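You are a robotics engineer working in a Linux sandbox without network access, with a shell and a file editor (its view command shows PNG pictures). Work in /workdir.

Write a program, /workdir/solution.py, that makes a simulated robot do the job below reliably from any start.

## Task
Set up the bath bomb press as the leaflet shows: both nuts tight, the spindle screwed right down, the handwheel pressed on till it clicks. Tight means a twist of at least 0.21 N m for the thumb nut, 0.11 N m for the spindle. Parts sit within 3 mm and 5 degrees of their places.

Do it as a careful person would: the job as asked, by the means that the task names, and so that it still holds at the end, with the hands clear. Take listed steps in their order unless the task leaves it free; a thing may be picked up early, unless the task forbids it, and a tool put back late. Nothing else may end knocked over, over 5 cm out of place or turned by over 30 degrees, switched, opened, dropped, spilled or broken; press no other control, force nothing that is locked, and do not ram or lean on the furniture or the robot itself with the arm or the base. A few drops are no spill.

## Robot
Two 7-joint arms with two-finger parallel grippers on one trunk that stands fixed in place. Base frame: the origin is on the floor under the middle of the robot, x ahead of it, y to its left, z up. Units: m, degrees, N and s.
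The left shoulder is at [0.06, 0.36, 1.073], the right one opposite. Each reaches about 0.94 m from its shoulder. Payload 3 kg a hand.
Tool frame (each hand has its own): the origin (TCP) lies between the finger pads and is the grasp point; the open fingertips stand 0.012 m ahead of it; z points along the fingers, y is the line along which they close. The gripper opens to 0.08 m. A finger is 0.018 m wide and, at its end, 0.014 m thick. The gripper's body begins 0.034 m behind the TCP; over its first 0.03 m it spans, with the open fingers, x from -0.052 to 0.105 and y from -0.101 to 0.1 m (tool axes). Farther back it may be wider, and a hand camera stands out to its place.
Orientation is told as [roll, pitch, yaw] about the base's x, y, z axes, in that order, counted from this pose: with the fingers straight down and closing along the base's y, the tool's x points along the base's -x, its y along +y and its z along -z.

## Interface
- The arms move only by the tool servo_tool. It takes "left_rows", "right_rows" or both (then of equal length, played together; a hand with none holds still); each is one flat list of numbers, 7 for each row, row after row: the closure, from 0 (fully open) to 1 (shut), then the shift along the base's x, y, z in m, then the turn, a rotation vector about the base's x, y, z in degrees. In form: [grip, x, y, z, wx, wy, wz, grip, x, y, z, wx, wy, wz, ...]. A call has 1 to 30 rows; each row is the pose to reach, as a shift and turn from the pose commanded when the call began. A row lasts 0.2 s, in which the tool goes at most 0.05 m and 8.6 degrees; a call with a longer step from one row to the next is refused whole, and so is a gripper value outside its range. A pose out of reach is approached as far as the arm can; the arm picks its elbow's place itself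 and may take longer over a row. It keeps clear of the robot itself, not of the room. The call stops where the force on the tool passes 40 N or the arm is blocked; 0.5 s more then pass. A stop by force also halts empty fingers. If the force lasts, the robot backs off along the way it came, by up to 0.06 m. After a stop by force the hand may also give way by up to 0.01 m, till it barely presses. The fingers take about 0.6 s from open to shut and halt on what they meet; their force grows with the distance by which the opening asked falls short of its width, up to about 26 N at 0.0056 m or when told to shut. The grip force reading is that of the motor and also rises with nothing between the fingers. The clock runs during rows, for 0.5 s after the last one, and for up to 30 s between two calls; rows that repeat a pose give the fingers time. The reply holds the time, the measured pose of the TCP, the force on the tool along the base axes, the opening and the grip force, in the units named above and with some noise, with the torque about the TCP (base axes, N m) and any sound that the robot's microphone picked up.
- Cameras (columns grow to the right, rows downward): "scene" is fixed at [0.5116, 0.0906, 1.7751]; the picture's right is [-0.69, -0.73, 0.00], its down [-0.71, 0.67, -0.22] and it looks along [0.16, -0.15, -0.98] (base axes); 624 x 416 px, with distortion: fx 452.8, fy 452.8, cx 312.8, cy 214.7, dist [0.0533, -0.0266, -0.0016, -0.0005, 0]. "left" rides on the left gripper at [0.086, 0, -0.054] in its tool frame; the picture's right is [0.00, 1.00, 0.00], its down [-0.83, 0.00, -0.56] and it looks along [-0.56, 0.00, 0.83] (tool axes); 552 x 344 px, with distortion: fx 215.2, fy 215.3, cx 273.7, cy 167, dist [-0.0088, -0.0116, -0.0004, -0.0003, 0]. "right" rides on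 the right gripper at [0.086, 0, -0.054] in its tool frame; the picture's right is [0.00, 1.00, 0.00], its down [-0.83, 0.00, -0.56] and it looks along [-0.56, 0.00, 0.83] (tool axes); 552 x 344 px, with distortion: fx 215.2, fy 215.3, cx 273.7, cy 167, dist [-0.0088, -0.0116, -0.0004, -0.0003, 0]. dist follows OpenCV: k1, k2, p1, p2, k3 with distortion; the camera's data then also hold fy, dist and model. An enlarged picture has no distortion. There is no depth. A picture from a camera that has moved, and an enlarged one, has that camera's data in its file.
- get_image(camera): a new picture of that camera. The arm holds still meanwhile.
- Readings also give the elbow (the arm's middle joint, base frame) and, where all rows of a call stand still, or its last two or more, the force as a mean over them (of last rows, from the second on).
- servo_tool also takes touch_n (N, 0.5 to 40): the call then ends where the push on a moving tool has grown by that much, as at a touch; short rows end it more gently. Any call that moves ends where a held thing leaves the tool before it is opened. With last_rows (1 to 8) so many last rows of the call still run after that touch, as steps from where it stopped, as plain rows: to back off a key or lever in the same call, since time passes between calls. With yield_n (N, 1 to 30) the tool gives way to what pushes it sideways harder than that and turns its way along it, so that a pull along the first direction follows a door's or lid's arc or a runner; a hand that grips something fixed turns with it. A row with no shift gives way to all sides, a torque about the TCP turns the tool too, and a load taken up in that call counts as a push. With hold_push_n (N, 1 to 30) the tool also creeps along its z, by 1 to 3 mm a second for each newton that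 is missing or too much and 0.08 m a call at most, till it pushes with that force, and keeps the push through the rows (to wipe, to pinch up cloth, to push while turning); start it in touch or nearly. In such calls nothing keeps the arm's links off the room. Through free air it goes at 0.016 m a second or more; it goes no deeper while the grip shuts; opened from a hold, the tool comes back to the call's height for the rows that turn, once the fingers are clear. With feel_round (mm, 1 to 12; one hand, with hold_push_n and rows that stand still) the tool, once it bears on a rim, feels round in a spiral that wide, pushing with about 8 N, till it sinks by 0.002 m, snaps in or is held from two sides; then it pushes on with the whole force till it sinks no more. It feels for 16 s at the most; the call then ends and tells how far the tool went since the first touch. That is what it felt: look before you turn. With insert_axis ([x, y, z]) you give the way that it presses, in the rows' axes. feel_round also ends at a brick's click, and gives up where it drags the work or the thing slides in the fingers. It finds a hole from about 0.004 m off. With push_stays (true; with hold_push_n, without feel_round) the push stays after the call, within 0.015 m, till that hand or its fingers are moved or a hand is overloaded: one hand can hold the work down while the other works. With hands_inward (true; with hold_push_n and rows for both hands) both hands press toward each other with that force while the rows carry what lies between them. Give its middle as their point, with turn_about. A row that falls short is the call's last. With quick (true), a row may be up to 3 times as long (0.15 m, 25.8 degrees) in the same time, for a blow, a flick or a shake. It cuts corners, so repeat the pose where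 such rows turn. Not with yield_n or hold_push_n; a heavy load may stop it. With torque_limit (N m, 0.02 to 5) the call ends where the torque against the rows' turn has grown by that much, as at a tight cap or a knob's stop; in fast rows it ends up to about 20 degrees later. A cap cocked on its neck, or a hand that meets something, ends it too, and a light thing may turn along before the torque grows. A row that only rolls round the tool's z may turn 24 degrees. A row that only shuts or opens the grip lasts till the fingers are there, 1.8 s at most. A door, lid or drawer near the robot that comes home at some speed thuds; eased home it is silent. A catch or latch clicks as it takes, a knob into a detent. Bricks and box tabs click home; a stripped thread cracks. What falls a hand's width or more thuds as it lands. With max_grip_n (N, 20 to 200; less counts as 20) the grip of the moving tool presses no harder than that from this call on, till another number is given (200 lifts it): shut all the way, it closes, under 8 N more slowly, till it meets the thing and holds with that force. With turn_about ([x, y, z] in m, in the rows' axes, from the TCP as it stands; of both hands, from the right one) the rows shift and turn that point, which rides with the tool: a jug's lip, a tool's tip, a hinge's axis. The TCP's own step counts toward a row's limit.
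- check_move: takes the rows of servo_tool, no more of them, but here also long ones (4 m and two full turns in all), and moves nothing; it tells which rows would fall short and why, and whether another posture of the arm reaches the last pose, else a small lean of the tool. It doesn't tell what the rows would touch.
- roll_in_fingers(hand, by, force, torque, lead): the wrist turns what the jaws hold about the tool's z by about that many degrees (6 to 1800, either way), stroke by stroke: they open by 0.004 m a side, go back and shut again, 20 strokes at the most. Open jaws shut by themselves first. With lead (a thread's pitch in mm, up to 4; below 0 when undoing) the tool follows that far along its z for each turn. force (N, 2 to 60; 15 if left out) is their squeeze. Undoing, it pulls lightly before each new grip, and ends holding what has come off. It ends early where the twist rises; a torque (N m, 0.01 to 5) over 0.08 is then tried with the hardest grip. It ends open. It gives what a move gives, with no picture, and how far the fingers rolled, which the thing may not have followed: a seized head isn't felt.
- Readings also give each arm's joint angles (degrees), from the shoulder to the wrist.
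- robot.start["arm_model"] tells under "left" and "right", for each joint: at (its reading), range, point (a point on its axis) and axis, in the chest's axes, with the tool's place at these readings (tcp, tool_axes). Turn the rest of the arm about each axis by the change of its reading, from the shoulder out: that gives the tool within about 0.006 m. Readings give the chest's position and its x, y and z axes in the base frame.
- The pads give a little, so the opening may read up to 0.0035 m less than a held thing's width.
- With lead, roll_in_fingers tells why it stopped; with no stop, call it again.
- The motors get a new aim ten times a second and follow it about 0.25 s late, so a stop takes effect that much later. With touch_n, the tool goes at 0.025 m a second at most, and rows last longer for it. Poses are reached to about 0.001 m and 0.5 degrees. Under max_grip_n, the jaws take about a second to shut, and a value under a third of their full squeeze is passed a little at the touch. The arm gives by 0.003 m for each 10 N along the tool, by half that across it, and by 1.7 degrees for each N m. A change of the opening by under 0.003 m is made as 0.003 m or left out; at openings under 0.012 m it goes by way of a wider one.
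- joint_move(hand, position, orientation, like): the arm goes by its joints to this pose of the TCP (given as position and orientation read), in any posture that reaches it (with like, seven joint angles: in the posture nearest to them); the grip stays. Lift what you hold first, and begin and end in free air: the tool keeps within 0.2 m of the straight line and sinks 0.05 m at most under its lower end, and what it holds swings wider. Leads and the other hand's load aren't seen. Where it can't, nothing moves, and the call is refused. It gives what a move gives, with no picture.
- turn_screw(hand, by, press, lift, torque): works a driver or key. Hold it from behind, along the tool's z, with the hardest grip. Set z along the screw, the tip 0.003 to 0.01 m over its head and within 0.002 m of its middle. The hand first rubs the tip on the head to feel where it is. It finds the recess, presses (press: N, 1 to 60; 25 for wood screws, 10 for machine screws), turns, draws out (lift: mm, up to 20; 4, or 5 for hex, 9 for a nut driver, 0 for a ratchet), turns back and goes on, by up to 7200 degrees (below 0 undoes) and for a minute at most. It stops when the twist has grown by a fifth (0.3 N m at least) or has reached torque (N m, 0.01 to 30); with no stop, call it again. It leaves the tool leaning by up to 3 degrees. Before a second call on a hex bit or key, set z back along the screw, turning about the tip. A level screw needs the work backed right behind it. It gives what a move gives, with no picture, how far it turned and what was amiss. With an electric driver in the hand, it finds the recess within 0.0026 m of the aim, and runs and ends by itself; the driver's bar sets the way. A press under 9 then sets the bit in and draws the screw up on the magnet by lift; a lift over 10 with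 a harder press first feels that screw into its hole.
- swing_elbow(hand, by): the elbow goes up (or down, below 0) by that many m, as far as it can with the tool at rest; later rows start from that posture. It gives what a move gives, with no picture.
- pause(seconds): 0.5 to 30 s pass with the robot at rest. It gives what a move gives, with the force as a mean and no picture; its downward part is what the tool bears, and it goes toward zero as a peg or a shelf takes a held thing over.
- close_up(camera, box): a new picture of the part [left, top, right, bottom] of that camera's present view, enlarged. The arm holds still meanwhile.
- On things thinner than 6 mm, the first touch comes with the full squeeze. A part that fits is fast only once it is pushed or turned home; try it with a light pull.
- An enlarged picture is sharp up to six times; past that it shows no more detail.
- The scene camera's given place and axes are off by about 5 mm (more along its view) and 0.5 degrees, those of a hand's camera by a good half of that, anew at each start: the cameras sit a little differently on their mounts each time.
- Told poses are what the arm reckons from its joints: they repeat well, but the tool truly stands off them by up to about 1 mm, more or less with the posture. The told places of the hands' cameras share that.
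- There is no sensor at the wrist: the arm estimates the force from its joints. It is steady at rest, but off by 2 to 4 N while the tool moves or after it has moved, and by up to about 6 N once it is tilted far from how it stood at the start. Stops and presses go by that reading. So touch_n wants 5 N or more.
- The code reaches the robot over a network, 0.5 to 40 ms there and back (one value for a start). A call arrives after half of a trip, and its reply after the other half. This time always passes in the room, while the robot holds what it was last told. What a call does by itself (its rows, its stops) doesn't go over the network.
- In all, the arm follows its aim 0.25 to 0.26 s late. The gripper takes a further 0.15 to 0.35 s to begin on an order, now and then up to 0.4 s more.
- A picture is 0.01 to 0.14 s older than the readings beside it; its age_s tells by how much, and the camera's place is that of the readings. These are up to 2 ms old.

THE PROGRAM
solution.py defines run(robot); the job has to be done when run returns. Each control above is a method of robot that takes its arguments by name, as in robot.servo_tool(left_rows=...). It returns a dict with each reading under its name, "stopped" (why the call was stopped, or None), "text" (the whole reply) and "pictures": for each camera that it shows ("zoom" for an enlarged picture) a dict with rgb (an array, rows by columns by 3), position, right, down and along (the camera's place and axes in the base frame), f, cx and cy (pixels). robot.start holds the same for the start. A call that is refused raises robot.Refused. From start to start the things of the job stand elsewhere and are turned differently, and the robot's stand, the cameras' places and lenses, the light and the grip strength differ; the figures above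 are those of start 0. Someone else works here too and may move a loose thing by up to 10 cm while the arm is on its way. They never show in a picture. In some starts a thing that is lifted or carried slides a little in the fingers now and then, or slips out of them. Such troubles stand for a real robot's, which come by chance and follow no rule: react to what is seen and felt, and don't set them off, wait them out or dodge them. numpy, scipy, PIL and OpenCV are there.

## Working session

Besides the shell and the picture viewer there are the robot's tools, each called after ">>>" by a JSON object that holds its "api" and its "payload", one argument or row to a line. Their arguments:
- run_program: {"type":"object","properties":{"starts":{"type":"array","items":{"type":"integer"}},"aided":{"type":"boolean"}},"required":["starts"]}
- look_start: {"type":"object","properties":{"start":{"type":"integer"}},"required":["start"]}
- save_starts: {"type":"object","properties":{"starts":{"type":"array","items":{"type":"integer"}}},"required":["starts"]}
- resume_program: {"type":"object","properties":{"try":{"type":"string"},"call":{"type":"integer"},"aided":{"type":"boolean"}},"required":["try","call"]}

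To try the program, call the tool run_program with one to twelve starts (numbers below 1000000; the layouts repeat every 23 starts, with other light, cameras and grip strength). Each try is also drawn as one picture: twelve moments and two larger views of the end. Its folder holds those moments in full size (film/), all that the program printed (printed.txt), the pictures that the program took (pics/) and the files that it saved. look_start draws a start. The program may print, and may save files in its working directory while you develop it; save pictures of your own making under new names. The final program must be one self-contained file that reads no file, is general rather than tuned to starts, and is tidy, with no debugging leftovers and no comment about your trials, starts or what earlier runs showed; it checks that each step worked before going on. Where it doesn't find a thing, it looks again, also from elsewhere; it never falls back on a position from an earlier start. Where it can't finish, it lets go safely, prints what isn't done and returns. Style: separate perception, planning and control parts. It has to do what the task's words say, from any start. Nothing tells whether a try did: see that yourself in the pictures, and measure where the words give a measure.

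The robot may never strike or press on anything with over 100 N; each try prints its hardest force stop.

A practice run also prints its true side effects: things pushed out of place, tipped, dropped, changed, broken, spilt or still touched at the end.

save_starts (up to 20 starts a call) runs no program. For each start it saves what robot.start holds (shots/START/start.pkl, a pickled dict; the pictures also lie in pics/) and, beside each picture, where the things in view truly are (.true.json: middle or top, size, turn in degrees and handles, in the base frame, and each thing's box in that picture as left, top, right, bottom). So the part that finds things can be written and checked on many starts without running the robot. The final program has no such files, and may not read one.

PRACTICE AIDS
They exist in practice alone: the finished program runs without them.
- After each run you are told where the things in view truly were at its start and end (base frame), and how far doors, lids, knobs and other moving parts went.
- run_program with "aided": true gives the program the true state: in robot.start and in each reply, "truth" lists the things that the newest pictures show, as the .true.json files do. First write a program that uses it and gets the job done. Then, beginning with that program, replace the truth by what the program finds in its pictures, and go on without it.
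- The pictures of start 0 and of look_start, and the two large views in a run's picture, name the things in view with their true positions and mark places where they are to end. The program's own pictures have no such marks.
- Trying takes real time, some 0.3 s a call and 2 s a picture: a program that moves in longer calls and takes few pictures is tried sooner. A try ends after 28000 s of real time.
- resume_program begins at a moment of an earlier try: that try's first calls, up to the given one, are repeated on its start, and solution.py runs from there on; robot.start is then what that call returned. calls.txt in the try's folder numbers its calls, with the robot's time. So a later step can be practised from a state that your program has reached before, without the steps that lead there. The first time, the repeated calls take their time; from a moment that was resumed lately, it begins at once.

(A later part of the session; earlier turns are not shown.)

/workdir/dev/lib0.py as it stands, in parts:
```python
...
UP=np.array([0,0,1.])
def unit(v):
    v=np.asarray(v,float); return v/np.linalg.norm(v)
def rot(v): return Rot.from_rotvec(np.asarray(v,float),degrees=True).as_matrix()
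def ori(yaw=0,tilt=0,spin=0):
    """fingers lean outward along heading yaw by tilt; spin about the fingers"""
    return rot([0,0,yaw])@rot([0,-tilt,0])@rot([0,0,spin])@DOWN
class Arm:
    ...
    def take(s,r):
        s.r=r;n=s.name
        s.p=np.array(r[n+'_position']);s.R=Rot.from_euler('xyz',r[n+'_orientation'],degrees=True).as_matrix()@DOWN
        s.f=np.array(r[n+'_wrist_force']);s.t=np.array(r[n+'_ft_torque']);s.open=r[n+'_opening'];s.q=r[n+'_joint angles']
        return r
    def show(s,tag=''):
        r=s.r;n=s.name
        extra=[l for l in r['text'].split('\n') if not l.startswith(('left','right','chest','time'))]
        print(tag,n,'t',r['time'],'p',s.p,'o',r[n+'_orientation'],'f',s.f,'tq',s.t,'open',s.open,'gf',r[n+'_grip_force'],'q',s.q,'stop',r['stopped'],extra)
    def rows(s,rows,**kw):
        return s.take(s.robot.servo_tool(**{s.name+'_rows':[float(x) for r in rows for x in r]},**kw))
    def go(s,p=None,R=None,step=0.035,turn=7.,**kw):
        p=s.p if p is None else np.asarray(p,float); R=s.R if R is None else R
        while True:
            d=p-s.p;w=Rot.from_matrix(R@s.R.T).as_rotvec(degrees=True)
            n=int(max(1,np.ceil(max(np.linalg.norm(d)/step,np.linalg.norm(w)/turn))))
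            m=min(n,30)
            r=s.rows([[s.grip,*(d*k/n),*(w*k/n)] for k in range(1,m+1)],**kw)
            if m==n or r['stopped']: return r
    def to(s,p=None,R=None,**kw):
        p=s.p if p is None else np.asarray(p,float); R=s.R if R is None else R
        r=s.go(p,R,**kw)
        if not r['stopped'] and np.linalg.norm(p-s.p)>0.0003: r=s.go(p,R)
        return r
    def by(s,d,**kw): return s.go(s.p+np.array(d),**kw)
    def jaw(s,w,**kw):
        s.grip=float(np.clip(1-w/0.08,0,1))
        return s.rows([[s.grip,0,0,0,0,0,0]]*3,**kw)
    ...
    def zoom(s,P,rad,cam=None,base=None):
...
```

>>> {"api": "run_program", "payload": {
  "starts": [9],
  "aided": true
}}

```text
start 9: the program ran to its end; ended at 64 s after 68 calls; force stops 0; side effects: none; picture: runs/005_start9/film.png
truly, at the start (base frame, m): press stand middle [0.719, -0.001, 0.822], turned -64.0 degrees; pink mold cup middle [0.643, 0.24, 0.766], turned 81.0 degrees; mold sleeve middle [0.688, 0.426, 0.769], turned -8.0 degrees; purple plunger middle [0.872, 0.156, 0.782], turned -22.0 degrees; crossbar middle [0.76, -0.279, 0.768], turned -94.0 degrees; thumb nut middle [0.71, -0.189, 0.757], turned 46.0 degrees; thumb nut middle [0.704, -0.268, 0.757], turned -84.0 degrees; spindle middle [0.812, -0.228, 0.764], turned -117.0 degrees; black handwheel middle [0.837, -0.339, 0.763], turned -94.0 degrees; parts board middle [0.755, 0.276, 0.745], turned -87.0 degrees; parts board middle [0.76, -0.279, 0.765], turned -94.0 degrees
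truly, at the end (base frame, m): press stand middle [0.683, 0.01, 0.822], turned -78.0 degrees; pink mold cup middle [0.643, 0.24, 0.766], turned 81.0 degrees; mold sleeve middle [0.688, 0.426, 0.769], turned -8.0 degrees; purple plunger middle [0.872, 0.156, 0.782], turned -22.0 degrees; crossbar middle [0.76, -0.279, 0.768], turned -94.0 degrees; thumb nut middle [0.71, -0.189, 0.757], turned 46.0 degrees; thumb nut middle [0.704, -0.268, 0.757], turned -84.0 degrees; spindle middle [0.812, -0.228, 0.764], turned -117.0 degrees; black handwheel middle [0.837, -0.339, 0.763], turned -94.0 degrees; parts board middle [0.76, -0.279, 0.765], turned -94.0 degrees; bath bomb press leaflet middle [1.052, -0.024, 0.873], turned -83.0 degrees; parts board middle [0.755, 0.276, 0.745], turned -87.0 degrees
at right t 37.9 p [ 0.7507 -0.0645  0.8267] o [-0.1, -50.0, 25.9] f [-6.7 -4.1  3.7] tq [ 0.55 -0.63  0.04] open 0.0502 gf 0.0 q [18.6, 51.7, 4.7, 103.3, -2.0, -24.8, -3.8] stop None []
grip right t 39.8 p [ 0.751  -0.0654  0.8265] o [0.0, -50.0, 26.0] f [-8.1 -4.5  5.6] tq [ 0.51 -0.38  0.22] open 0.0139 gf 40.1 q [18.1, 51.7, 5.1, 103.4, -2.5, -24.8, -3.8] stop None []
pause right t 41.3 p [ 0.7511 -0.0653  0.8265] o [0.0, -50.1, 26.0] f [-7.8 -4.5  5.7] tq [ 0.5  -0.41  0.24] open 0.0139 gf 40.4 q [18.1, 51.7, 5.1, 103.3, -2.5, -24.8, -3.8] stop None []
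drag right t 43.3 p [ 0.7274 -0.0705  0.8245] o [0.0, -49.2, 25.4] f [ 7.9 -8.4  0.9] tq [ 0.13  0.14 -0.23] open 0.0139 gf 39.7 q [19.6, 49.0, 4.1, 109.0, -0.7, -27.0, -3.8] stop None []
drag right t 45.2 p [ 0.6957 -0.0699  0.8228] o [0.1, -48.9, 25.0] f [ 6.  -7.3  0. ] tq [-0.02 -0.03 -0.39] open 0.0139 gf 40.8 q [21.8, 46.4, 3.3, 115.2, 1.6, -30.5, -3.9] stop None []
lift right t 47.6 p [ 0.6938 -0.0695  0.8234] o [0.0, -48.4, 25.3] f [ 4.2 -7.9 -8. ] tq [ 0.2  -0.12 -0.19] open 0.0139 gf 40.3 q [21.8, 46.0, 3.4, 115.7, 1.6, -30.1, -3.9] stop None []
lift right t 50.1 p [ 0.6932 -0.068   0.8263] o [-0.8, -48.1, 26.1] f [  1.8  -4.2 -10.8] tq [-0.22 -0.01 -0.13] open 0.0139 gf 40.2 q [22.6, 45.4, 2.8, 115.9, 2.1, -29.5, -4.4] stop None []
lift right t 52.5 p [ 0.6932 -0.0647  0.838 ] o [-0.5, -48.7, 26.4] f [  0.1   2.8 -18.4] tq [-0.83 -0.14 -0.23] open 0.0148 gf 40.2 q [22.1, 44.0, 3.4, 116.5, 1.4, -29.2, -4.2] stop None []
lift right t 54.9 p [ 0.6923 -0.065   0.8429] o [-0.6, -48.6, 26.5] f [  0.9   0.6 -18.5] tq [-0.59 -0.1  -0.09] open 0.0151 gf 40.3 q [22.3, 43.2, 3.3, 117.0, 1.6, -28.8, -4.3] stop None []
{'name': 'press stand', 'centre': [0.684, 0.009, 0.833], 'size': [0.2, 0.11, 0.165], 'yaw': -78.0, 'tilt': 7, 'foot_top_z': [0.739, 0.927]}
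turn right t 58.3 p [ 0.6937 -0.0663  0.8452] o [-0.9, -49.2, 66.5] f [  1.8  -2.2 -13.9] tq [-0.29 -0.57 -0.49] open 0.0142 gf 39.7 q [-35.9, 71.1, 57.1, 107.8, -56.6, 5.2, -25.0] stop None []
{'name': 'press stand', 'centre': [0.682, 0.012, 0.832], 'size': [0.2, 0.11, 0.165], 'yaw': -77.0, 'tilt': 6, 'foot_top_z': [0.739, 0.926]}
down right t 59.8 p [ 0.6942 -0.0695  0.8273] o [0.1, -49.8, 65.6] f [ 1.9 -6.6 -7.9] tq [-0.06 -0.19 -0.03] open 0.0139 gf 40.5 q [-35.9, 73.6, 56.4, 106.8, -56.5, 4.5, -26.7] stop None []
{'name': 'press stand', 'centre': [0.683, 0.01, 0.822], 'size': [0.2, 0.11, 0.165], 'yaw': -78.0, 'tilt': 0, 'foot_top_z': [0.74, 0.905]}
```

```bash
cd /workdir/runs/005_start9; head -17 printed.txt | cut -c1-170; python3 - <<'EOF'
import pickle,numpy as np
from PIL import Image
D=pickle.load(open('data.pkl','rb'))
ims=[d['pic']['rgb'] for d in D]
Image.fromarray(np.vstack([np.hstack([ims[i] for i in k]) for k in((0,2,4),(1,3,5),(6,7,8))])).save('/tmp/m.png')
EOF
```

```text
 right t 6.3 p [ 0.5504 -0.1204  1.0497] o [0.0, 0.1, 0.0] f [-1.5  1.1 -1.6] tq [ 0.18 -0.13  0.11] open 0.0799 gf 0.0 q [13.3, 1.0, 12.8, 120.6, -0.2, 58.5, 26.2] stop 
 right t 9.1 p [ 0.55   -0.12    1.0499] o [0.1, -0.1, 44.6] f [ 0.7 -0.8 -1.2] tq [0.13 0.01 0.06] open 0.0799 gf 0.0 q [13.1, 0.9, 13.0, 120.8, -0.1, 58.3, -18.5] stop 
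 right t 11.1 p [ 0.5501 -0.1199  1.05  ] o [0.2, -0.2, 90.3] f [-1.3  0.  -1. ] tq [ 0.17 -0.04  0.05] open 0.0799 gf 0.1 q [12.7, 1.0, 13.4, 120.6, 0.0, 58.6, -64.2] st
 right t 14.6 p [ 0.5501 -0.1199  1.05  ] o [0.2, -0.2, 90.2] f [-1.3  0.  -1.1] tq [ 0.17 -0.05  0.06] open 0.0 gf 28.0 q [12.7, 1.0, 13.4, 120.6, 0.0, 58.6, -64.1] stop
[0.0005, 0, 0] right t 24.4 p [ 0.6207 -0.0996  1.    ] o [0.0, -0.2, 30.0] f [ 1.8 -0.6 -1.4] tq [ 0.13  0.1  -0.06] open 0.0502 gf 0.1 q [16.3, 16.0, 9.2, 108.4, -3.0, 
[0.0005, 0, 0] right t 25.1 p [ 0.6207 -0.0996  0.9999] o [0.0, -0.2, 30.0] f [ 1.9 -0.5 -1.3] tq [ 0.14  0.11 -0.07] open 0.0502 gf 0.1 q [16.3, 16.0, 9.2, 108.4, -3.0, 
[0.0005, 0, 0] right t 25.9 p [ 0.6219 -0.1004  0.9997] o [0.0, -0.2, 29.9] f [ 1.4  0.  -0.9] tq [ 0.1  -0.1  -0.12] open 0.0502 gf 0.1 q [16.3, 16.1, 9.2, 108.2, -3.0, 
[-0.0005, 0, 0] right t 26.6 p [ 0.6218 -0.1003  0.9997] o [0.0, -0.2, 30.0] f [ 1.3  0.2 -0.8] tq [ 0.08 -0.09 -0.12] open 0.0502 gf 0.1 q [16.3, 16.1, 9.2, 108.2, -3.0,
[-0.0005, 0, 0] right t 27.3 p [ 0.6208 -0.0996  1.0001] o [0.0, -0.2, 30.0] f [ 1.1  0.8 -0.7] tq [ 0.08 -0.08 -0.01] open 0.0502 gf 0.2 q [16.3, 16.0, 9.2, 108.4, -3.0,
[0, 0.001, 0] right t 28.0 p [ 0.6206 -0.0991  1.    ] o [0.0, -0.2, 29.9] f [ 1.3  1.1 -0.3] tq [ 0.03 -0.06  0.05] open 0.0502 gf 0.0 q [16.4, 16.0, 9.2, 108.4, -3.0, 5
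[0, -0.001, 0] right t 28.8 p [ 0.6206 -0.0997  1.    ] o [0.0, -0.2, 29.9] f [ 0.5  0.  -0.1] tq [ 0.16 -0.05  0.  ] open 0.0502 gf 0.0 q [16.3, 16.0, 9.2, 108.4, -3.0, 
[0, -0.001, 0] right t 29.5 p [ 0.6209 -0.1009  1.    ] o [0.0, -0.2, 30.0] f [ 1.1 -0.3 -0.6] tq [0.26 0.04 0.01] open 0.0502 gf 0.0 q [16.3, 16.0, 9.2, 108.5, -3.0, 55.
[0, 0, 0.001] right t 30.2 p [ 0.6208 -0.1009  1.001 ] o [0.0, -0.2, 30.0] f [ 1.   0.1 -0.4] tq [ 0.2   0.02 -0.03] open 0.0502 gf 0.1 q [16.2, 15.9, 9.2, 108.4, -3.0, 5
[0, 0, -0.001] right t 30.9 p [ 0.6208 -0.1008  0.9999] o [0.0, -0.2, 30.0] f [ 0.5  0.2 -0.4] tq [ 0.13 -0.06 -0.08] open 0.0502 gf 0.0 q [16.3, 16.0, 9.2, 108.5, -3.0, 
[0, 0, 0] right t 31.6 p [ 0.6208 -0.1008  1.    ] o [0.0, -0.2, 30.0] f [ 0.4 -0.1 -0.5] tq [ 0.18 -0.05 -0.09] open 0.0502 gf 0.0 q [16.3, 16.0, 9.2, 108.5, -3.0, 55.6,
[0, 0, 0] right t 32.4 p [ 0.6208 -0.1008  1.0001] o [0.0, -0.2, 30.0] f [ 0.6 -0.1 -0.2] tq [ 0.18 -0.05 -0.08] open 0.0502 gf 0.0 q [16.3, 16.0, 9.2, 108.5, -3.0, 55.6,
at right t 37.9 p [ 0.7507 -0.0645  0.8267] o [-0.1, -50.0, 25.9] f [-6.7 -4.1  3.7] tq [ 0.55 -0.63  0.04] open 0.0502 gf 0.0 q [18.6, 51.7, 4.7, 103.3, -2.0, -24.8, -3.
```

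View /tmp/m.png

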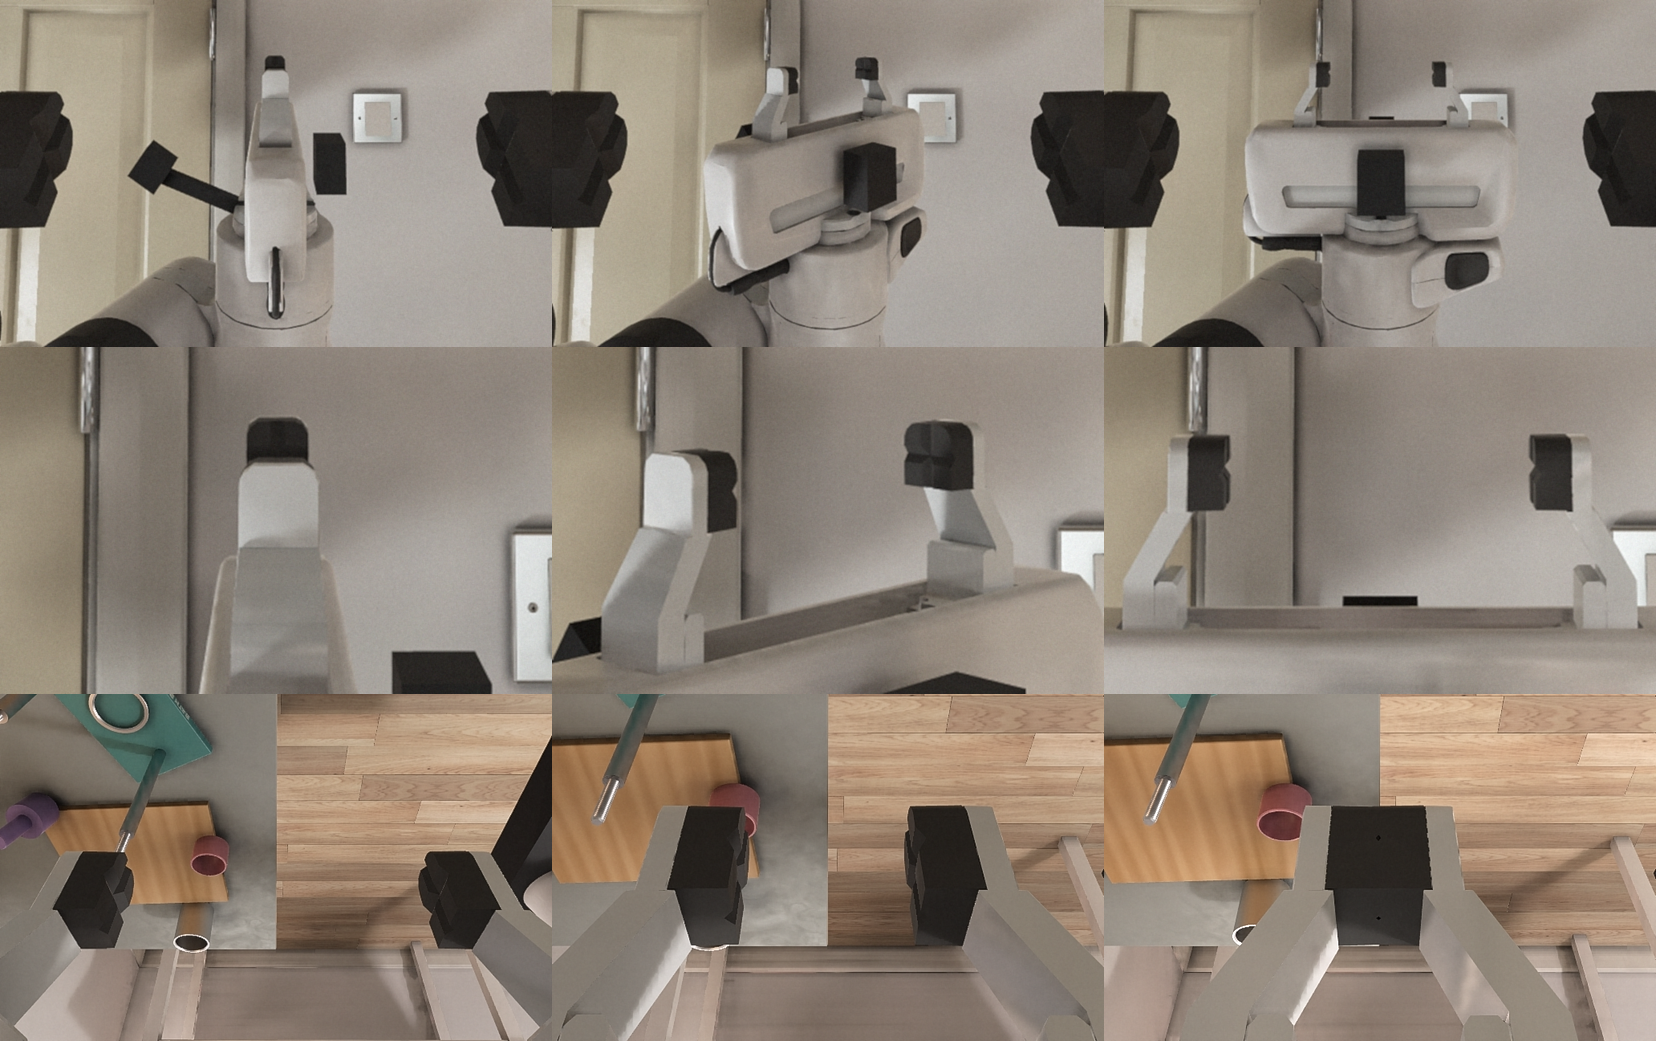

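```bash
cd /workdir/dev; cat > e3.py <<'EOF'
def run(robot):
    L=Arm(robot,'left');Rr=Arm(robot,'right')
    def st(): 
        t=robot.get_image(camera='right')['truth'];t=[x for x in t if x['name']=='press stand'];print('      ',t and (t[0]['centre'],t[0]['yaw'],t[0]['tilt']))
    for z in(0.776,0.9):
      for r in(0.77,0.78,0.79,0.80,0.81):
        d=np.array([0.06+r*0.9,-0.36+r*np.sqrt(1-.81),z])-Rr.p
        print(z,r,robot.check_move(right_rows=[0,*d,0,0,25])['text'])
    L.to([0.45,0.35,1.05])
    c=np.array([0.7187,-0.0005,0.74]);ya=np.radians(-63.76);ax=np.array([np.cos(ya),np.sin(ya),0]);n=np.array([-ax[1],ax[0],0])
    post=c+0.072*ax
    R=ori(26,25)
    g=post+[0,0,0.135]
    Rr.jaw(0.04)
    Rr.to(g+[0,0,0.06],R);Rr.to(g);Rr.show('at')
    Rr.jaw(0);Rr.show('grip')
    for k in range(4):
        Rr.rows([[1,0,0,0.002,0,0,0]]*3);Rr.show('lift');st()
    for k in range(3):
        Rr.rows([[1,*(-n*0.005*j),0,0,0] for j in range(1,7)]);Rr.show('swing');st()
    for k in range(2):
        Rr.rows([[1,-0.005*j,0,0,0,0,0] for j in range(1,7)]);Rr.show('pull');st()
    for k in range(2):
        Rr.rows([[1,0.005*j,0,0,0,0,0] for j in range(1,5)]);Rr.show('push');st()
    Rr.rows([[1,0,0,-0.002*j,0,0,0] for j in range(1,5)]);Rr.show('down');st()
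    Rr.jaw(0.04);Rr.show('open')
    Rr.by([0,0,0.08]);st()
EOF
cat lib0.py e3.py > ../solution.py
```

```text
(no output)
```

>>> {"api": "run_program", "payload": {
  "starts": [9],
  "aided": true
}}

```text
start 9: the program ran to its end; ended at 33 s after 45 calls; force stops 0; side effects: none; picture: runs/006_start9/film.png
truly, at the start (base frame, m): press stand middle [0.719, -0.001, 0.822], turned -64.0 degrees; pink mold cup middle [0.643, 0.24, 0.766], turned 81.0 degrees; mold sleeve middle [0.688, 0.426, 0.769], turned -8.0 degrees; purple plunger middle [0.872, 0.156, 0.782], turned -22.0 degrees; crossbar middle [0.76, -0.279, 0.768], turned -94.0 degrees; thumb nut middle [0.71, -0.189, 0.757], turned 46.0 degrees; thumb nut middle [0.704, -0.268, 0.757], turned -84.0 degrees; spindle middle [0.812, -0.228, 0.764], turned -117.0 degrees; black handwheel middle [0.837, -0.339, 0.763], turned -94.0 degrees; parts board middle [0.755, 0.276, 0.745], turned -87.0 degrees; parts board middle [0.76, -0.279, 0.765], turned -94.0 degrees
truly, at the end (base frame, m): press stand middle [0.663, -0.038, 0.822], turned -101.0 degrees; pink mold cup middle [0.643, 0.24, 0.766], turned 81.0 degrees; mold sleeve middle [0.688, 0.426, 0.769], turned -8.0 degrees; purple plunger middle [0.872, 0.156, 0.782], turned -22.0 degrees; crossbar middle [0.76, -0.279, 0.768], turned -94.0 degrees; thumb nut middle [0.71, -0.189, 0.757], turned 46.0 degrees; thumb nut middle [0.704, -0.268, 0.757], turned -84.0 degrees; spindle middle [0.812, -0.228, 0.764], turned -117.0 degrees; black handwheel middle [0.837, -0.339, 0.763], turned -94.0 degrees; parts board middle [0.76, -0.279, 0.765], turned -94.0 degrees; bath bomb press leaflet middle [1.052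, -0.024, 0.873], turned -83.0 degrees; parts board middle [0.755, 0.276, 0.745], turned -87.0 degrees
  0.8755] o [-0.1, -24.9, 26.1] f [  0.4   1.2 -15.7] tq [ 0.11 -0.14 -0.12] open 0.0139 gf 40.1 q [15.5, 40.9, 7.9, 97.9, -9.6, 16.8, 2.9] stop None []
       ([0.719, 0.0, 0.823], -64.0, 0)
lift right t 16.6 p [ 0.7511 -0.0642  0.8772] o [-0.2, -25.0, 26.2] f [ -1.5   1.4 -15.6] tq [ 0.19 -0.19 -0.06] open 0.0139 gf 40.1 q [15.6, 40.8, 7.8, 97.8, -9.7, 17.0, 2.9] stop None []
       ([0.719, 0.0, 0.824], -63.0, 1)
swing right t 18.4 p [ 0.7241 -0.0792  0.8814] o [-0.7, -24.8, 26.1] f [  2.2  -1.2 -13.8] tq [-0.36 -0.06 -0.24] open 0.0139 gf 40.3 q [15.6, 35.8, 7.0, 105.9, -10.2, 13.8, 3.8] stop None []
       ([0.705, -0.011, 0.826], -74.0, 2)
swing right t 20.1 p [ 0.6966 -0.0923  0.882 ] o [-0.3, -25.0, 26.1] f [  3.2  -2.2 -13.5] tq [-0.13 -0.13  0.09] open 0.0139 gf 40.0 q [14.6, 31.8, 7.6, 113.3, -9.9, 10.4, 3.5] stop None []
       ([0.69, -0.022, 0.825], -84.0, 2)
swing right t 21.9 p [ 0.6698 -0.105   0.8808] o [-0.2, -25.0, 26.0] f [  0.3   3.6 -15.6] tq [-0.18 -0.09 -0.14] open 0.0139 gf 39.9 q [14.0, 28.2, 7.7, 120.0, -9.9, 7.2, 3.6] stop None []
       ([0.674, -0.033, 0.824], -93.0, 1)
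pull right t 23.6 p [ 0.64   -0.1065  0.8833] o [-0.3, -25.0, 25.9] f [  1.2  -4.6 -10.2] tq [-0.14 -0.06 -0.03] open 0.0139 gf 40.1 q [15.9, 24.4, 6.3, 126.1, -10.5, 4.8, 5.5] stop None []
       ([0.656, -0.037, 0.825], -102.0, 2)
pull right t 25.4 p [ 0.61   -0.1051  0.8818] o [0.0, -25.0, 25.7] f [  2.2   0.3 -14.9] tq [ 0.07  0.   -0.31] open 0.0139 gf 40.1 q [18.4, 21.4, 4.8, 131.7, -10.9, 2.1, 7.6] stop None []
       ([0.638, -0.038, 0.824], -112.0, 1)
push right t 26.7 p [ 0.6287 -0.108   0.8844] o [-0.4, -24.8, 26.3] f [-5.1 -6.1 -7.1] tq [-0.49 -0.33 -0.02] open 0.0139 gf 40.1 q [16.2, 23.0, 6.2, 128.3, -10.6, 4.1, 5.6] stop None []
       ([0.649, -0.04, 0.825], -107.0, 2)
push right t 28.1 p [ 0.6495 -0.1086  0.8847] o [-0.3, -24.9, 26.1] f [-3.1 -8.5 -6.5] tq [-0.12 -0.09  0.09] open 0.0139 gf 40.5 q [14.6, 25.2, 7.2, 124.4, -10.1, 5.7, 4.3] stop None []
       ([0.662, -0.04, 0.826], -101.0, 2)
down right t 29.4 p [ 0.6508 -0.1091  0.8791] o [0.0, -25.2, 25.8] f [ -1.7 -10.   -3.7] tq [ 0.05 -0.1   0.01] open 0.0139 gf 40.5 q [14.5, 26.1, 7.2, 124.2, -9.9, 4.8, 4.2] stop None []
       ([0.663, -0.038, 0.822], -101.0, 0)
open right t 31.4 p [ 0.6505 -0.1092  0.8792] o [0.0, -25.2, 25.7] f [ 0.   0.9 -0.3] tq [ 0.04 -0.07 -0.08] open 0.0398 gf 0.2 q [14.5, 26.1, 7.2, 124.3, -10.0, 4.7, 4.3] stop None []
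       ([0.663, -0.038, 0.822], -101.0, 0)
```

```bash
cd /workdir/runs; cat $(ls -d * | tail -1)/printed.txt | cut -c1-165
```

```text
0.776 0.77 every row is in reach
0.776 0.78 every row is in reach
0.776 0.79 every row is in reach
0.776 0.8 every row is in reach
0.776 0.81 right hand would fall short: row 1 (row 1: the arm is stretched; short by 0.01 m and 0.0 degrees; no clear posture reaches the last pose from here; it doe
0.9 0.77 every row is in reach
0.9 0.78 every row is in reach
0.9 0.79 every row is in reach
0.9 0.8 every row is in reach
0.9 0.81 every row is in reach
at right t 10.6 p [ 0.7503 -0.0648  0.8738] o [-0.2, -24.9, 26.1] f [ 0.3 -0.7  0. ] tq [ 0.29 -0.1   0.18] open 0.04 gf 0.1 q [15.7, 41.1, 7.7, 97.8, -9.7, 16.7, 3.
grip right t 12.1 p [ 0.7508 -0.0653  0.8751] o [0.2, -25.0, 25.9] f [ 1.  -1.9  1.4] tq [ 0.31 -0.11  0.05] open 0.0139 gf 39.9 q [15.2, 41.0, 8.2, 97.9, -9.4, 16.6
lift right t 13.2 p [ 0.7508 -0.0653  0.8751] o [0.2, -25.0, 26.0] f [ 0.2 -0.4 -3.2] tq [ 0.31 -0.08  0.02] open 0.0139 gf 39.7 q [15.3, 40.9, 8.1, 98.0, -9.5, 16.7
       ([0.719, 0.0, 0.822], -64.0, 0)
lift right t 14.3 p [ 0.7508 -0.0653  0.8751] o [0.1, -25.0, 26.0] f [-1.3  0.  -9.3] tq [ 0.28 -0.15  0.01] open 0.0139 gf 39.9 q [15.4, 40.9, 8.0, 98.0, -9.5, 16.7
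       ([0.719, 0.0, 0.822], -64.0, 0)
lift right t 15.5 p [ 0.751  -0.065   0.8755] o [-0.1, -24.9, 26.1] f [  0.4   1.2 -15.7] tq [ 0.11 -0.14 -0.12] open 0.0139 gf 40.1 q [15.5, 40.9, 7.9, 97.9, -9.6, 
       ([0.719, 0.0, 0.823], -64.0, 0)
lift right t 16.6 p [ 0.7511 -0.0642  0.8772] o [-0.2, -25.0, 26.2] f [ -1.5   1.4 -15.6] tq [ 0.19 -0.19 -0.06] open 0.0139 gf 40.1 q [15.6, 40.8, 7.8, 97.8, -9.7, 
       ([0.719, 0.0, 0.824], -63.0, 1)
swing right t 18.4 p [ 0.7241 -0.0792  0.8814] o [-0.7, -24.8, 26.1] f [  2.2  -1.2 -13.8] tq [-0.36 -0.06 -0.24] open 0.0139 gf 40.3 q [15.6, 35.8, 7.0, 105.9, -10.
       ([0.705, -0.011, 0.826], -74.0, 2)
swing right t 20.1 p [ 0.6966 -0.0923  0.882 ] o [-0.3, -25.0, 26.1] f [  3.2  -2.2 -13.5] tq [-0.13 -0.13  0.09] open 0.0139 gf 40.0 q [14.6, 31.8, 7.6, 113.3, -9.9
       ([0.69, -0.022, 0.825], -84.0, 2)
swing right t 21.9 p [ 0.6698 -0.105   0.8808] o [-0.2, -25.0, 26.0] f [  0.3   3.6 -15.6] tq [-0.18 -0.09 -0.14] open 0.0139 gf 39.9 q [14.0, 28.2, 7.7, 120.0, -9.9
       ([0.674, -0.033, 0.824], -93.0, 1)
pull right t 23.6 p [ 0.64   -0.1065  0.8833] o [-0.3, -25.0, 25.9] f [  1.2  -4.6 -10.2] tq [-0.14 -0.06 -0.03] open 0.0139 gf 40.1 q [15.9, 24.4, 6.3, 126.1, -10.5
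       ([0.656, -0.037, 0.825], -102.0, 2)
pull right t 25.4 p [ 0.61   -0.1051  0.8818] o [0.0, -25.0, 25.7] f [  2.2   0.3 -14.9] tq [ 0.07  0.   -0.31] open 0.0139 gf 40.1 q [18.4, 21.4, 4.8, 131.7, -10.9,
       ([0.638, -0.038, 0.824], -112.0, 1)
push right t 26.7 p [ 0.6287 -0.108   0.8844] o [-0.4, -24.8, 26.3] f [-5.1 -6.1 -7.1] tq [-0.49 -0.33 -0.02] open 0.0139 gf 40.1 q [16.2, 23.0, 6.2, 128.3, -10.6, 4
       ([0.649, -0.04, 0.825], -107.0, 2)
push right t 28.1 p [ 0.6495 -0.1086  0.8847] o [-0.3, -24.9, 26.1] f [-3.1 -8.5 -6.5] tq [-0.12 -0.09  0.09] open 0.0139 gf 40.5 q [14.6, 25.2, 7.2, 124.4, -10.1, 5
       ([0.662, -0.04, 0.826], -101.0, 2)
down right t 29.4 p [ 0.6508 -0.1091  0.8791] o [0.0, -25.2, 25.8] f [ -1.7 -10.   -3.7] tq [ 0.05 -0.1   0.01] open 0.0139 gf 40.5 q [14.5, 26.1, 7.2, 124.2, -9.9, 
       ([0.663, -0.038, 0.822], -101.0, 0)
open right t 31.4 p [ 0.6505 -0.1092  0.8792] o [0.0, -25.2, 25.7] f [ 0.   0.9 -0.3] tq [ 0.04 -0.07 -0.08] open 0.0398 gf 0.2 q [14.5, 26.1, 7.2, 124.3, -10.0, 4.7
       ([0.663, -0.038, 0.822], -101.0, 0)
```

```bash
cd /workdir/dev; cat >> lib0.py <<'EOF'
_log=open('log.txt','w')
def print(*a,_p=print):
    _p(*a,file=_log);_log.flush()
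def tr(robot,name,cam='scene'):
    t=[x for x in robot.get_image(camera=cam)['truth'] if name in x['name']];print('      ',[(x['name'],x['centre'],x['yaw'],x['tilt']) for x in t])
EOF
cat > e4.py <<'EOF'
C=np.array([0.7187,-0.0005,0.74]);YA=-63.76;AX=np.array([np.cos(np.radians(YA)),np.sin(np.radians(YA)),0])
def pick(a,g,R,w):
    a.jaw(w)
    a.go([g[0],g[1],0.99]-R[:,2]*[.06,.06,0],R);a.to(g-R[:,2]*0.06);a.to(g,step=0.01);a.show('at')
    a.jaw(0);a.show('grip')
    a.by([0,0,0.02],step=0.005);a.go([a.p[0],a.p[1],0.99]);a.show('up')
def put(a,g,R,over,w,extra=0.004,**kw):
    a.go([g[0],g[1],0.99],R);a.to(g+[0,0,over]);a.to(g+[0,0,over],R);a.show('over')
    a.go(a.p-[0,0,over+extra],step=0.004,touch_n=8);a.show('down want %.4f'%g[2])
    if w:
        a.jaw(w);a.show('open');a.go([a.p[0],a.p[1],0.99],step=0.02)
def run(robot):
    L=Arm(robot,'left');Rr=Arm(robot,'right')
    Rr.to([0.45,-0.4,1.05])
    R=ori(YA+40)
    pick(L,np.array([0.6432,0.24,0.75+0.025]),R,0.07)
    put(L,C+[0,0,0.012+0.025],R,0.012,0.065);tr(robot,'cup','left')
    pick(L,np.array([0.688,0.4257,0.74+0.048]),R,0.08)
    put(L,C+[0,0,0.019+0.048],R,0.03,0.075);tr(robot,'sleeve','left')
    ax=unit([0.131,-0.244,0.961]);Rp=rot(np.degrees(np.cross(UP,ax))*1.013)
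    G=ori(-15,38)
    pick(L,np.array([0.8674,0.1642,0.7472])+ax*0.062,Rp@G,0.05)
    put(L,C+[0,0,0.044+0.062],ori(YA+55,38),0.04,0.04);tr(robot,'plunger','left')
    L.to([0.45,0.4,1.05],ori())
    pick(Rr,np.array([0.7597,-0.2787,0.76+0.014]),ori(86.4),0.045)
    put(Rr,C+[0,0,0.135+0.014],ori(YA+180),0.035,0.045);tr(robot,'crossbar')
    pick(Rr,np.array([0.7093,-0.1894,0.75+0.015]),ori(25),0.05)
    put(Rr,C+AX*0.072+[0,0,0.165+0.015],ori(25),0.005,0,extra=0.008);tr(robot,'nut','right')
    Rr.take(robot.roll_in_fingers(hand='right',by=360,force=15,torque=0.3,lead=1.25));Rr.show('roll');print(Rr.r['text']);tr(robot,'nut','right')
EOF
cat lib0.py e4.py > ../solution.py; cat > ../last <<'EOF'
#!/bin/bash
cd /workdir/runs; d=$(ls -d * | sort -n | tail -${2:-1} | head -1); echo $d; cat $d/log.txt | cut -c1-${1:-200}
EOF
chmod +x ../last
```

```text
(no output)
```

>>> {"api": "run_program", "payload": {
  "starts": [9],
  "aided": true
}}

```text
start 9: the program ran to its end; ended at 155 s after 92 calls; force stops 0; side effects: none; picture: runs/007_start9/film.png
truly, at the start (base frame, m): press stand middle [0.719, -0.001, 0.822], turned -64.0 degrees; pink mold cup middle [0.643, 0.24, 0.766], turned 81.0 degrees; mold sleeve middle [0.688, 0.426, 0.769], turned -8.0 degrees; purple plunger middle [0.872, 0.156, 0.782], turned -22.0 degrees; crossbar middle [0.76, -0.279, 0.768], turned -94.0 degrees; thumb nut middle [0.71, -0.189, 0.757], turned 46.0 degrees; thumb nut middle [0.704, -0.268, 0.757], turned -84.0 degrees; spindle middle [0.812, -0.228, 0.764], turned -117.0 degrees; black handwheel middle [0.837, -0.339, 0.763], turned -94.0 degrees; parts board middle [0.755, 0.276, 0.745], turned -87.0 degrees; parts board middle [0.76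, -0.279, 0.765], turned -94.0 degrees
truly, at the end (base frame, m): press stand middle [0.719, -0.001, 0.822], turned -64.0 degrees; mold sleeve middle [0.719, -0.001, 0.789], turned -9.0 degrees; purple plunger middle [0.719, -0.001, 0.823], turned -19.0 degrees; crossbar middle [0.72, 0.0, 0.883], turned -64.0 degrees; thumb nut middle [0.751, -0.065, 0.901], turned 47.0 degrees; thumb nut middle [0.704, -0.268, 0.757], turned -84.0 degrees; spindle middle [0.801, -0.222, 0.764], turned 154.0 degrees; black handwheel middle [0.837, -0.339, 0.763], turned -94.0 degrees; parts board middle [0.76, -0.279, 0.765], turned -94.0 degrees; bath bomb press leaflet middle [1.052, -0.024, 0.873], turned -83.0 degrees; parts board middle [0.755, 0.276, 0.745], turned -87.0 degrees
```

```bash
/workdir/last 400 | sed 's/ q \[[^]]*\]//' | grep -v '^\(left\|right\|chest\)'
```

```text
007_start9
at left t 9.9 p [0.6428 0.2405 0.7745] o [0.1, 0.0, -23.9] f [-2.   0.6 -1.6] tq [-0.01 -0.28 -0.02] open 0.07 gf 0.0 stop None []
grip left t 11.4 p [0.6433 0.2403 0.776 ] o [0.1, 0.0, -23.9] f [-2.3  0.5  0.4] tq [-0.07 -0.35 -0.04] open 0.049 gf 39.9 stop None []
up left t 14.7 p [0.6425 0.2405 0.9904] o [0.1, 0.1, -23.9] f [-1.3 -0.8 -1.9] tq [-0.01 -0.09 -0.05] open 0.049 gf 39.8 stop None []
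over left t 21.1 p [0.719  0.     0.7893] o [-0.1, 0.1, -24.0] f [-1.6  1.9 -2. ] tq [-0.26 -0.11  0.09] open 0.049 gf 39.4 stop None []
down want 0.7770 left t 22.9 p [ 7.188e-01 -5.000e-04  7.801e-01] o [0.0, 0.1, -24.0] f [-2.3 -0.4 -2.3] tq [ 0.02 -0.25  0.11] open 0.049 gf 39.4 stop stopped in row 5 (left hand): the force on the tool changed by as much as was asked; the commanded pose now lies on the row's line, as far along as the tool got ["stopped in row 5 (left hand): the force on
open left t 24.2 p [ 7.188e-01 -5.000e-04  7.800e-01] o [0.0, 0.1, -24.0] f [-2.4 -0.4 -2.9] tq [ 0.   -0.23  0.12] open 0.065 gf 0.1 stop None []
       [('pink mold cup', [0.719, -0.001, 0.77], 81.0, 0)]
at left t 36.2 p [0.6879 0.4257 0.788 ] o [-0.1, 0.0, -23.6] f [ 1.  -1.   0.2] tq [-0.03 -0.05  0.04] open 0.0799 gf 0.1 stop None []
grip left t 38.2 p [0.6879 0.4257 0.788 ] o [-0.1, 0.0, -23.6] f [ 0.8 -1.2  0.2] tq [-0.02 -0.05  0.04] open 0.059 gf 40.5 stop None []
up left t 41.5 p [0.6871 0.4261 0.9891] o [-0.1, 0.0, -23.6] f [-1.2 -0.6 -3.2] tq [ 0.01 -0.23  0.01] open 0.059 gf 39.6 stop None []
over left t 47.7 p [ 7.186e-01 -5.000e-04  8.368e-01] o [0.0, -0.2, -23.9] f [-1.9  0.  -2.4] tq [-0.04 -0.25 -0.03] open 0.059 gf 40.0 stop None []
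down want 0.8070 left t 50.3 p [ 7.187e-01 -2.000e-04  8.083e-01] o [0.0, -0.2, -23.9] f [-2.6 -2.1 -0.8] tq [ 0.08 -0.3   0.08] open 0.059 gf 40.1 stop stopped in row 9 (left hand): the force on the tool changed by as much as was asked; the commanded pose now lies on the row's line, as far along as the tool got ["stopped in row 9 (left hand): the force o
open left t 51.6 p [ 7.186e-01 -1.000e-04  8.083e-01] o [-0.1, -0.2, -23.9] f [-2.5 -1.9 -1.1] tq [ 0.1  -0.3   0.08] open 0.0751 gf 0.0 stop None []
       [('mold sleeve', [0.719, 0.0, 0.789], -8.0, 0)]
at left t 61.9 p [0.8755 0.1494 0.8067] o [13.0, -26.3, -22.1] f [-1.7 -2.8  0.2] tq [ 0.11 -0.24  0.2 ] open 0.05 gf 0.1 stop None []
grip left t 63.8 p [0.8755 0.1494 0.8068] o [13.0, -26.3, -22.1] f [-1.6 -2.8  0.3] tq [ 0.13 -0.23  0.19] open 0.0218 gf 40.6 stop None []
up left t 66.8 p [0.8755 0.1496 0.9894] o [12.9, -26.2, -22.1] f [-0.6 -0.3 -0.6] tq [-0.24 -0.05 -0.11] open 0.0216 gf 40.4 stop None []
over left t 72.0 p [ 0.7186 -0.0017  0.8857] o [-0.2, -37.8, -8.5] f [-1.4  0.4 -1.1] tq [-0.28 -0.26 -0.03] open 0.0216 gf 40.2 stop None []
down want 0.8460 left t 73.2 p [ 0.7193 -0.0017  0.8841] o [0.4, -37.6, -8.9] f [ 0.5 -0.1  0. ] tq [-0.01 -0.19 -0.09] open 0.0216 gf 40.0 stop stopped in row 3 (left hand): the force on the tool changed by as much as was asked; the commanded pose now lies on the row's line, as far along as the tool got ["stopped in row 3 (left hand): the force on th
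open left t 74.8 p [ 0.7191 -0.001   0.8841] o [0.0, -37.6, -8.8] f [ 0.3 -1.7  1.8] tq [ 0.08 -0.1  -0.08] open 0.0396 gf 0.1 stop None []
       [('purple plunger', [0.719, -0.001, 0.823], -19.0, 0)]
at right t 89.3 p [ 0.7596 -0.2788  0.7738] o [0.1, -0.1, 86.8] f [ 0.   0.1 -0.2] tq [ 0.26 -0.07  0.11] open 0.045 gf 0.1 stop None []
grip right t 90.9 p [ 0.7595 -0.2789  0.7737] o [0.0, -0.1, 86.8] f [-0.9  0.3  0.8] tq [ 0.37 -0.11  0.13] open 0.0299 gf 39.8 stop None []
up right t 94.1 p [ 0.7593 -0.2786  0.9902] o [0.2, -0.1, 86.8] f [-0.1  1.2 -2.3] tq [-0.08 -0.07  0.1 ] open 0.0299 gf 39.8 stop None []
over right t 99.7 p [ 0.7199 -0.0011  0.9239] o [-0.1, -0.4, 116.3] f [-1.1 -2.1 -4.1] tq [ 0.66 -0.23 -0.07] open 0.0299 gf 40.2 stop None []
down want 0.8890 right t 102.5 p [ 7.192e-01 -4.000e-04  8.888e-01] o [-0.1, -0.4, 116.4] f [-0.9 -1.2 -0.6] tq [ 0.12 -0.05  0.04] open 0.0299 gf 40.2 stop stopped in row 10 (right hand): the force on the tool changed by as much as was asked; the commanded pose now lies on the row's line, as far along as the tool got ["stopped in row 10 (right hand): t
open right t 104.0 p [ 7.192e-01 -4.000e-04  8.888e-01] o [-0.1, -0.4, 116.4] f [-0.8 -0.6 -0.8] tq [ 0.07 -0.07  0.01] open 0.0448 gf 0.1 stop None []
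       [('crossbar', [0.72, 0.0, 0.883], -64.0, 0)]
at right t 115.1 p [ 0.7094 -0.1902  0.7645] o [0.2, 0.0, 25.3] f [-0.7 -0.9 -2. ] tq [ 0.19 -0.23  0.08] open 0.0499 gf 0.0 stop None []
grip right t 116.8 p [ 0.7095 -0.1902  0.7646] o [0.2, 0.0, 25.2] f [-0.5 -1.2 -1.7] tq [ 0.18 -0.23  0.1 ] open 0.0272 gf 39.9 stop None []
up right t 120.1 p [ 0.7086 -0.1895  0.9896] o [0.2, 0.1, 25.2] f [ 0.1 -0.6 -2.6] tq [ 0.19 -0.01  0.08] open 0.0272 gf 40.3 stop None []
over right t 124.6 p [ 0.7514 -0.0651  0.9248] o [0.0, -0.1, 24.8] f [-0.7 -0.2 -1.8] tq [ 0.37 -0.09  0.12] open 0.0272 gf 39.8 stop None []
down want 0.9200 right t 126.1 p [ 0.7508 -0.0652  0.9177] o [0.0, -0.1, 24.8] f [-1.4 -1.4 -1.7] tq [ 0.3  -0.27  0.18] open 0.0272 gf 40.1 stop stopped in row 4 (right hand): the force on the tool changed by as much as was asked; the commanded pose now lies on the row's line, as far along as the tool got ["stopped in row 4 (right hand): the force on th
       [('thumb nut', [0.751, -0.065, 0.911], 46.0, 0), ('thumb nut', [0.704, -0.268, 0.757], -84.0, 0)]
roll right t 154.6 p [ 0.7505 -0.0657  0.9167] o [-0.2, 0.3, 24.7] f [-1.1 -0.4 -1.2] tq [ 0.05 -0.13  0.06] open 0.0432 gf 0.1 stop None ['fingers rolled: 360.0', 'strokes: 4']
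time: 154.6
fingers rolled: 360.0
strokes: 4
       [('thumb nut', [0.751, -0.065, 0.901], 47.0, 0), ('thumb nut', [0.704, -0.268, 0.757], -84.0, 0)]
```

```bash
cd /workdir/dev; tail -8 ../runs/007_start9/calls.txt; cat > e5.py <<'EOF'
C=np.array([0.7187,-0.0005,0.74]);YA=-63.76;AX=np.array([np.cos(np.radians(YA)),np.sin(np.radians(YA)),0])
def run(robot):
    robot.start=robot.pause(seconds=0.5)
    L=Arm(robot,'left');Rr=Arm(robot,'right')
    post=C+AX*0.072
    L.to([0.62,0.10,0.97],ori(-50,35))
    def look():
        z=L.zoom(post+[0,0,0.155],0.025);tr(robot,'nut','left')
    look()
    Rr.grip=1-0.044/0.08
    Rr.to([post[0],post[1],0.909])
    for k in range(8):
        t=time.time()
        Rr.take(robot.roll_in_fingers(hand='right',by=360 if k else 90,force=15,torque=0.3,lead=1.25));Rr.show('roll %.1f'%(time.time()-t));look()
        if Rr.r['stopped'] or 'twist' in Rr.r['text']: break
    print(Rr.r)
EOF
cat lib0.py e5.py > ../solution.py
```

```text
85 122.4 s servo_tool
86 123.1 s servo_tool
87 123.8 s servo_tool
88 124.6 s servo_tool
89 126.1 s servo_tool
90 126.1 s get_image
91 154.6 s roll_in_fingers
92 154.6 s get_image
```

>>> {"api": "resume_program", "payload": {
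  "try": "007_start9",
  "call": 91,
  "aided": true
}}

```text
start 9: the program ran to its end; ended at 338 s after 36 calls; force stops 0; side effects: none; picture: runs/008_start9/film.png
truly, at the start (base frame, m): press stand middle [0.719, -0.001, 0.822], turned -64.0 degrees; pink mold cup middle [0.643, 0.24, 0.766], turned 81.0 degrees; mold sleeve middle [0.688, 0.426, 0.769], turned -8.0 degrees; purple plunger middle [0.872, 0.156, 0.782], turned -22.0 degrees; crossbar middle [0.76, -0.279, 0.768], turned -94.0 degrees; thumb nut middle [0.71, -0.189, 0.757], turned 46.0 degrees; thumb nut middle [0.704, -0.268, 0.757], turned -84.0 degrees; spindle middle [0.812, -0.228, 0.764], turned -117.0 degrees; black handwheel middle [0.837, -0.339, 0.763], turned -94.0 degrees; parts board middle [0.755, 0.276, 0.745], turned -87.0 degrees; parts board middle [0.76, -0.279, 0.765], turned -94.0 degrees
truly, at the end (base frame, m): press stand middle [0.719, -0.001, 0.822], turned -64.0 degrees; mold sleeve middle [0.719, -0.001, 0.789], turned -9.0 degrees; purple plunger middle [0.719, -0.001, 0.823], turned -20.0 degrees; crossbar middle [0.719, -0.001, 0.883], turned -64.0 degrees; thumb nut middle [0.751, -0.066, 0.894], turned -75.0 degrees; thumb nut middle [0.704, -0.268, 0.757], turned -84.0 degrees; spindle middle [0.801, -0.222, 0.764], turned 154.0 degrees; black handwheel middle [0.837, -0.339, 0.763], turned -94.0 degrees; parts board middle [0.76, -0.279, 0.765], turned -94.0 degrees; bath bomb press leaflet middle [1.052, -0.024, 0.873], turned -83.0 degrees; parts board middle [0.755, 0.276, 0.745], turned -87.0 degrees
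```

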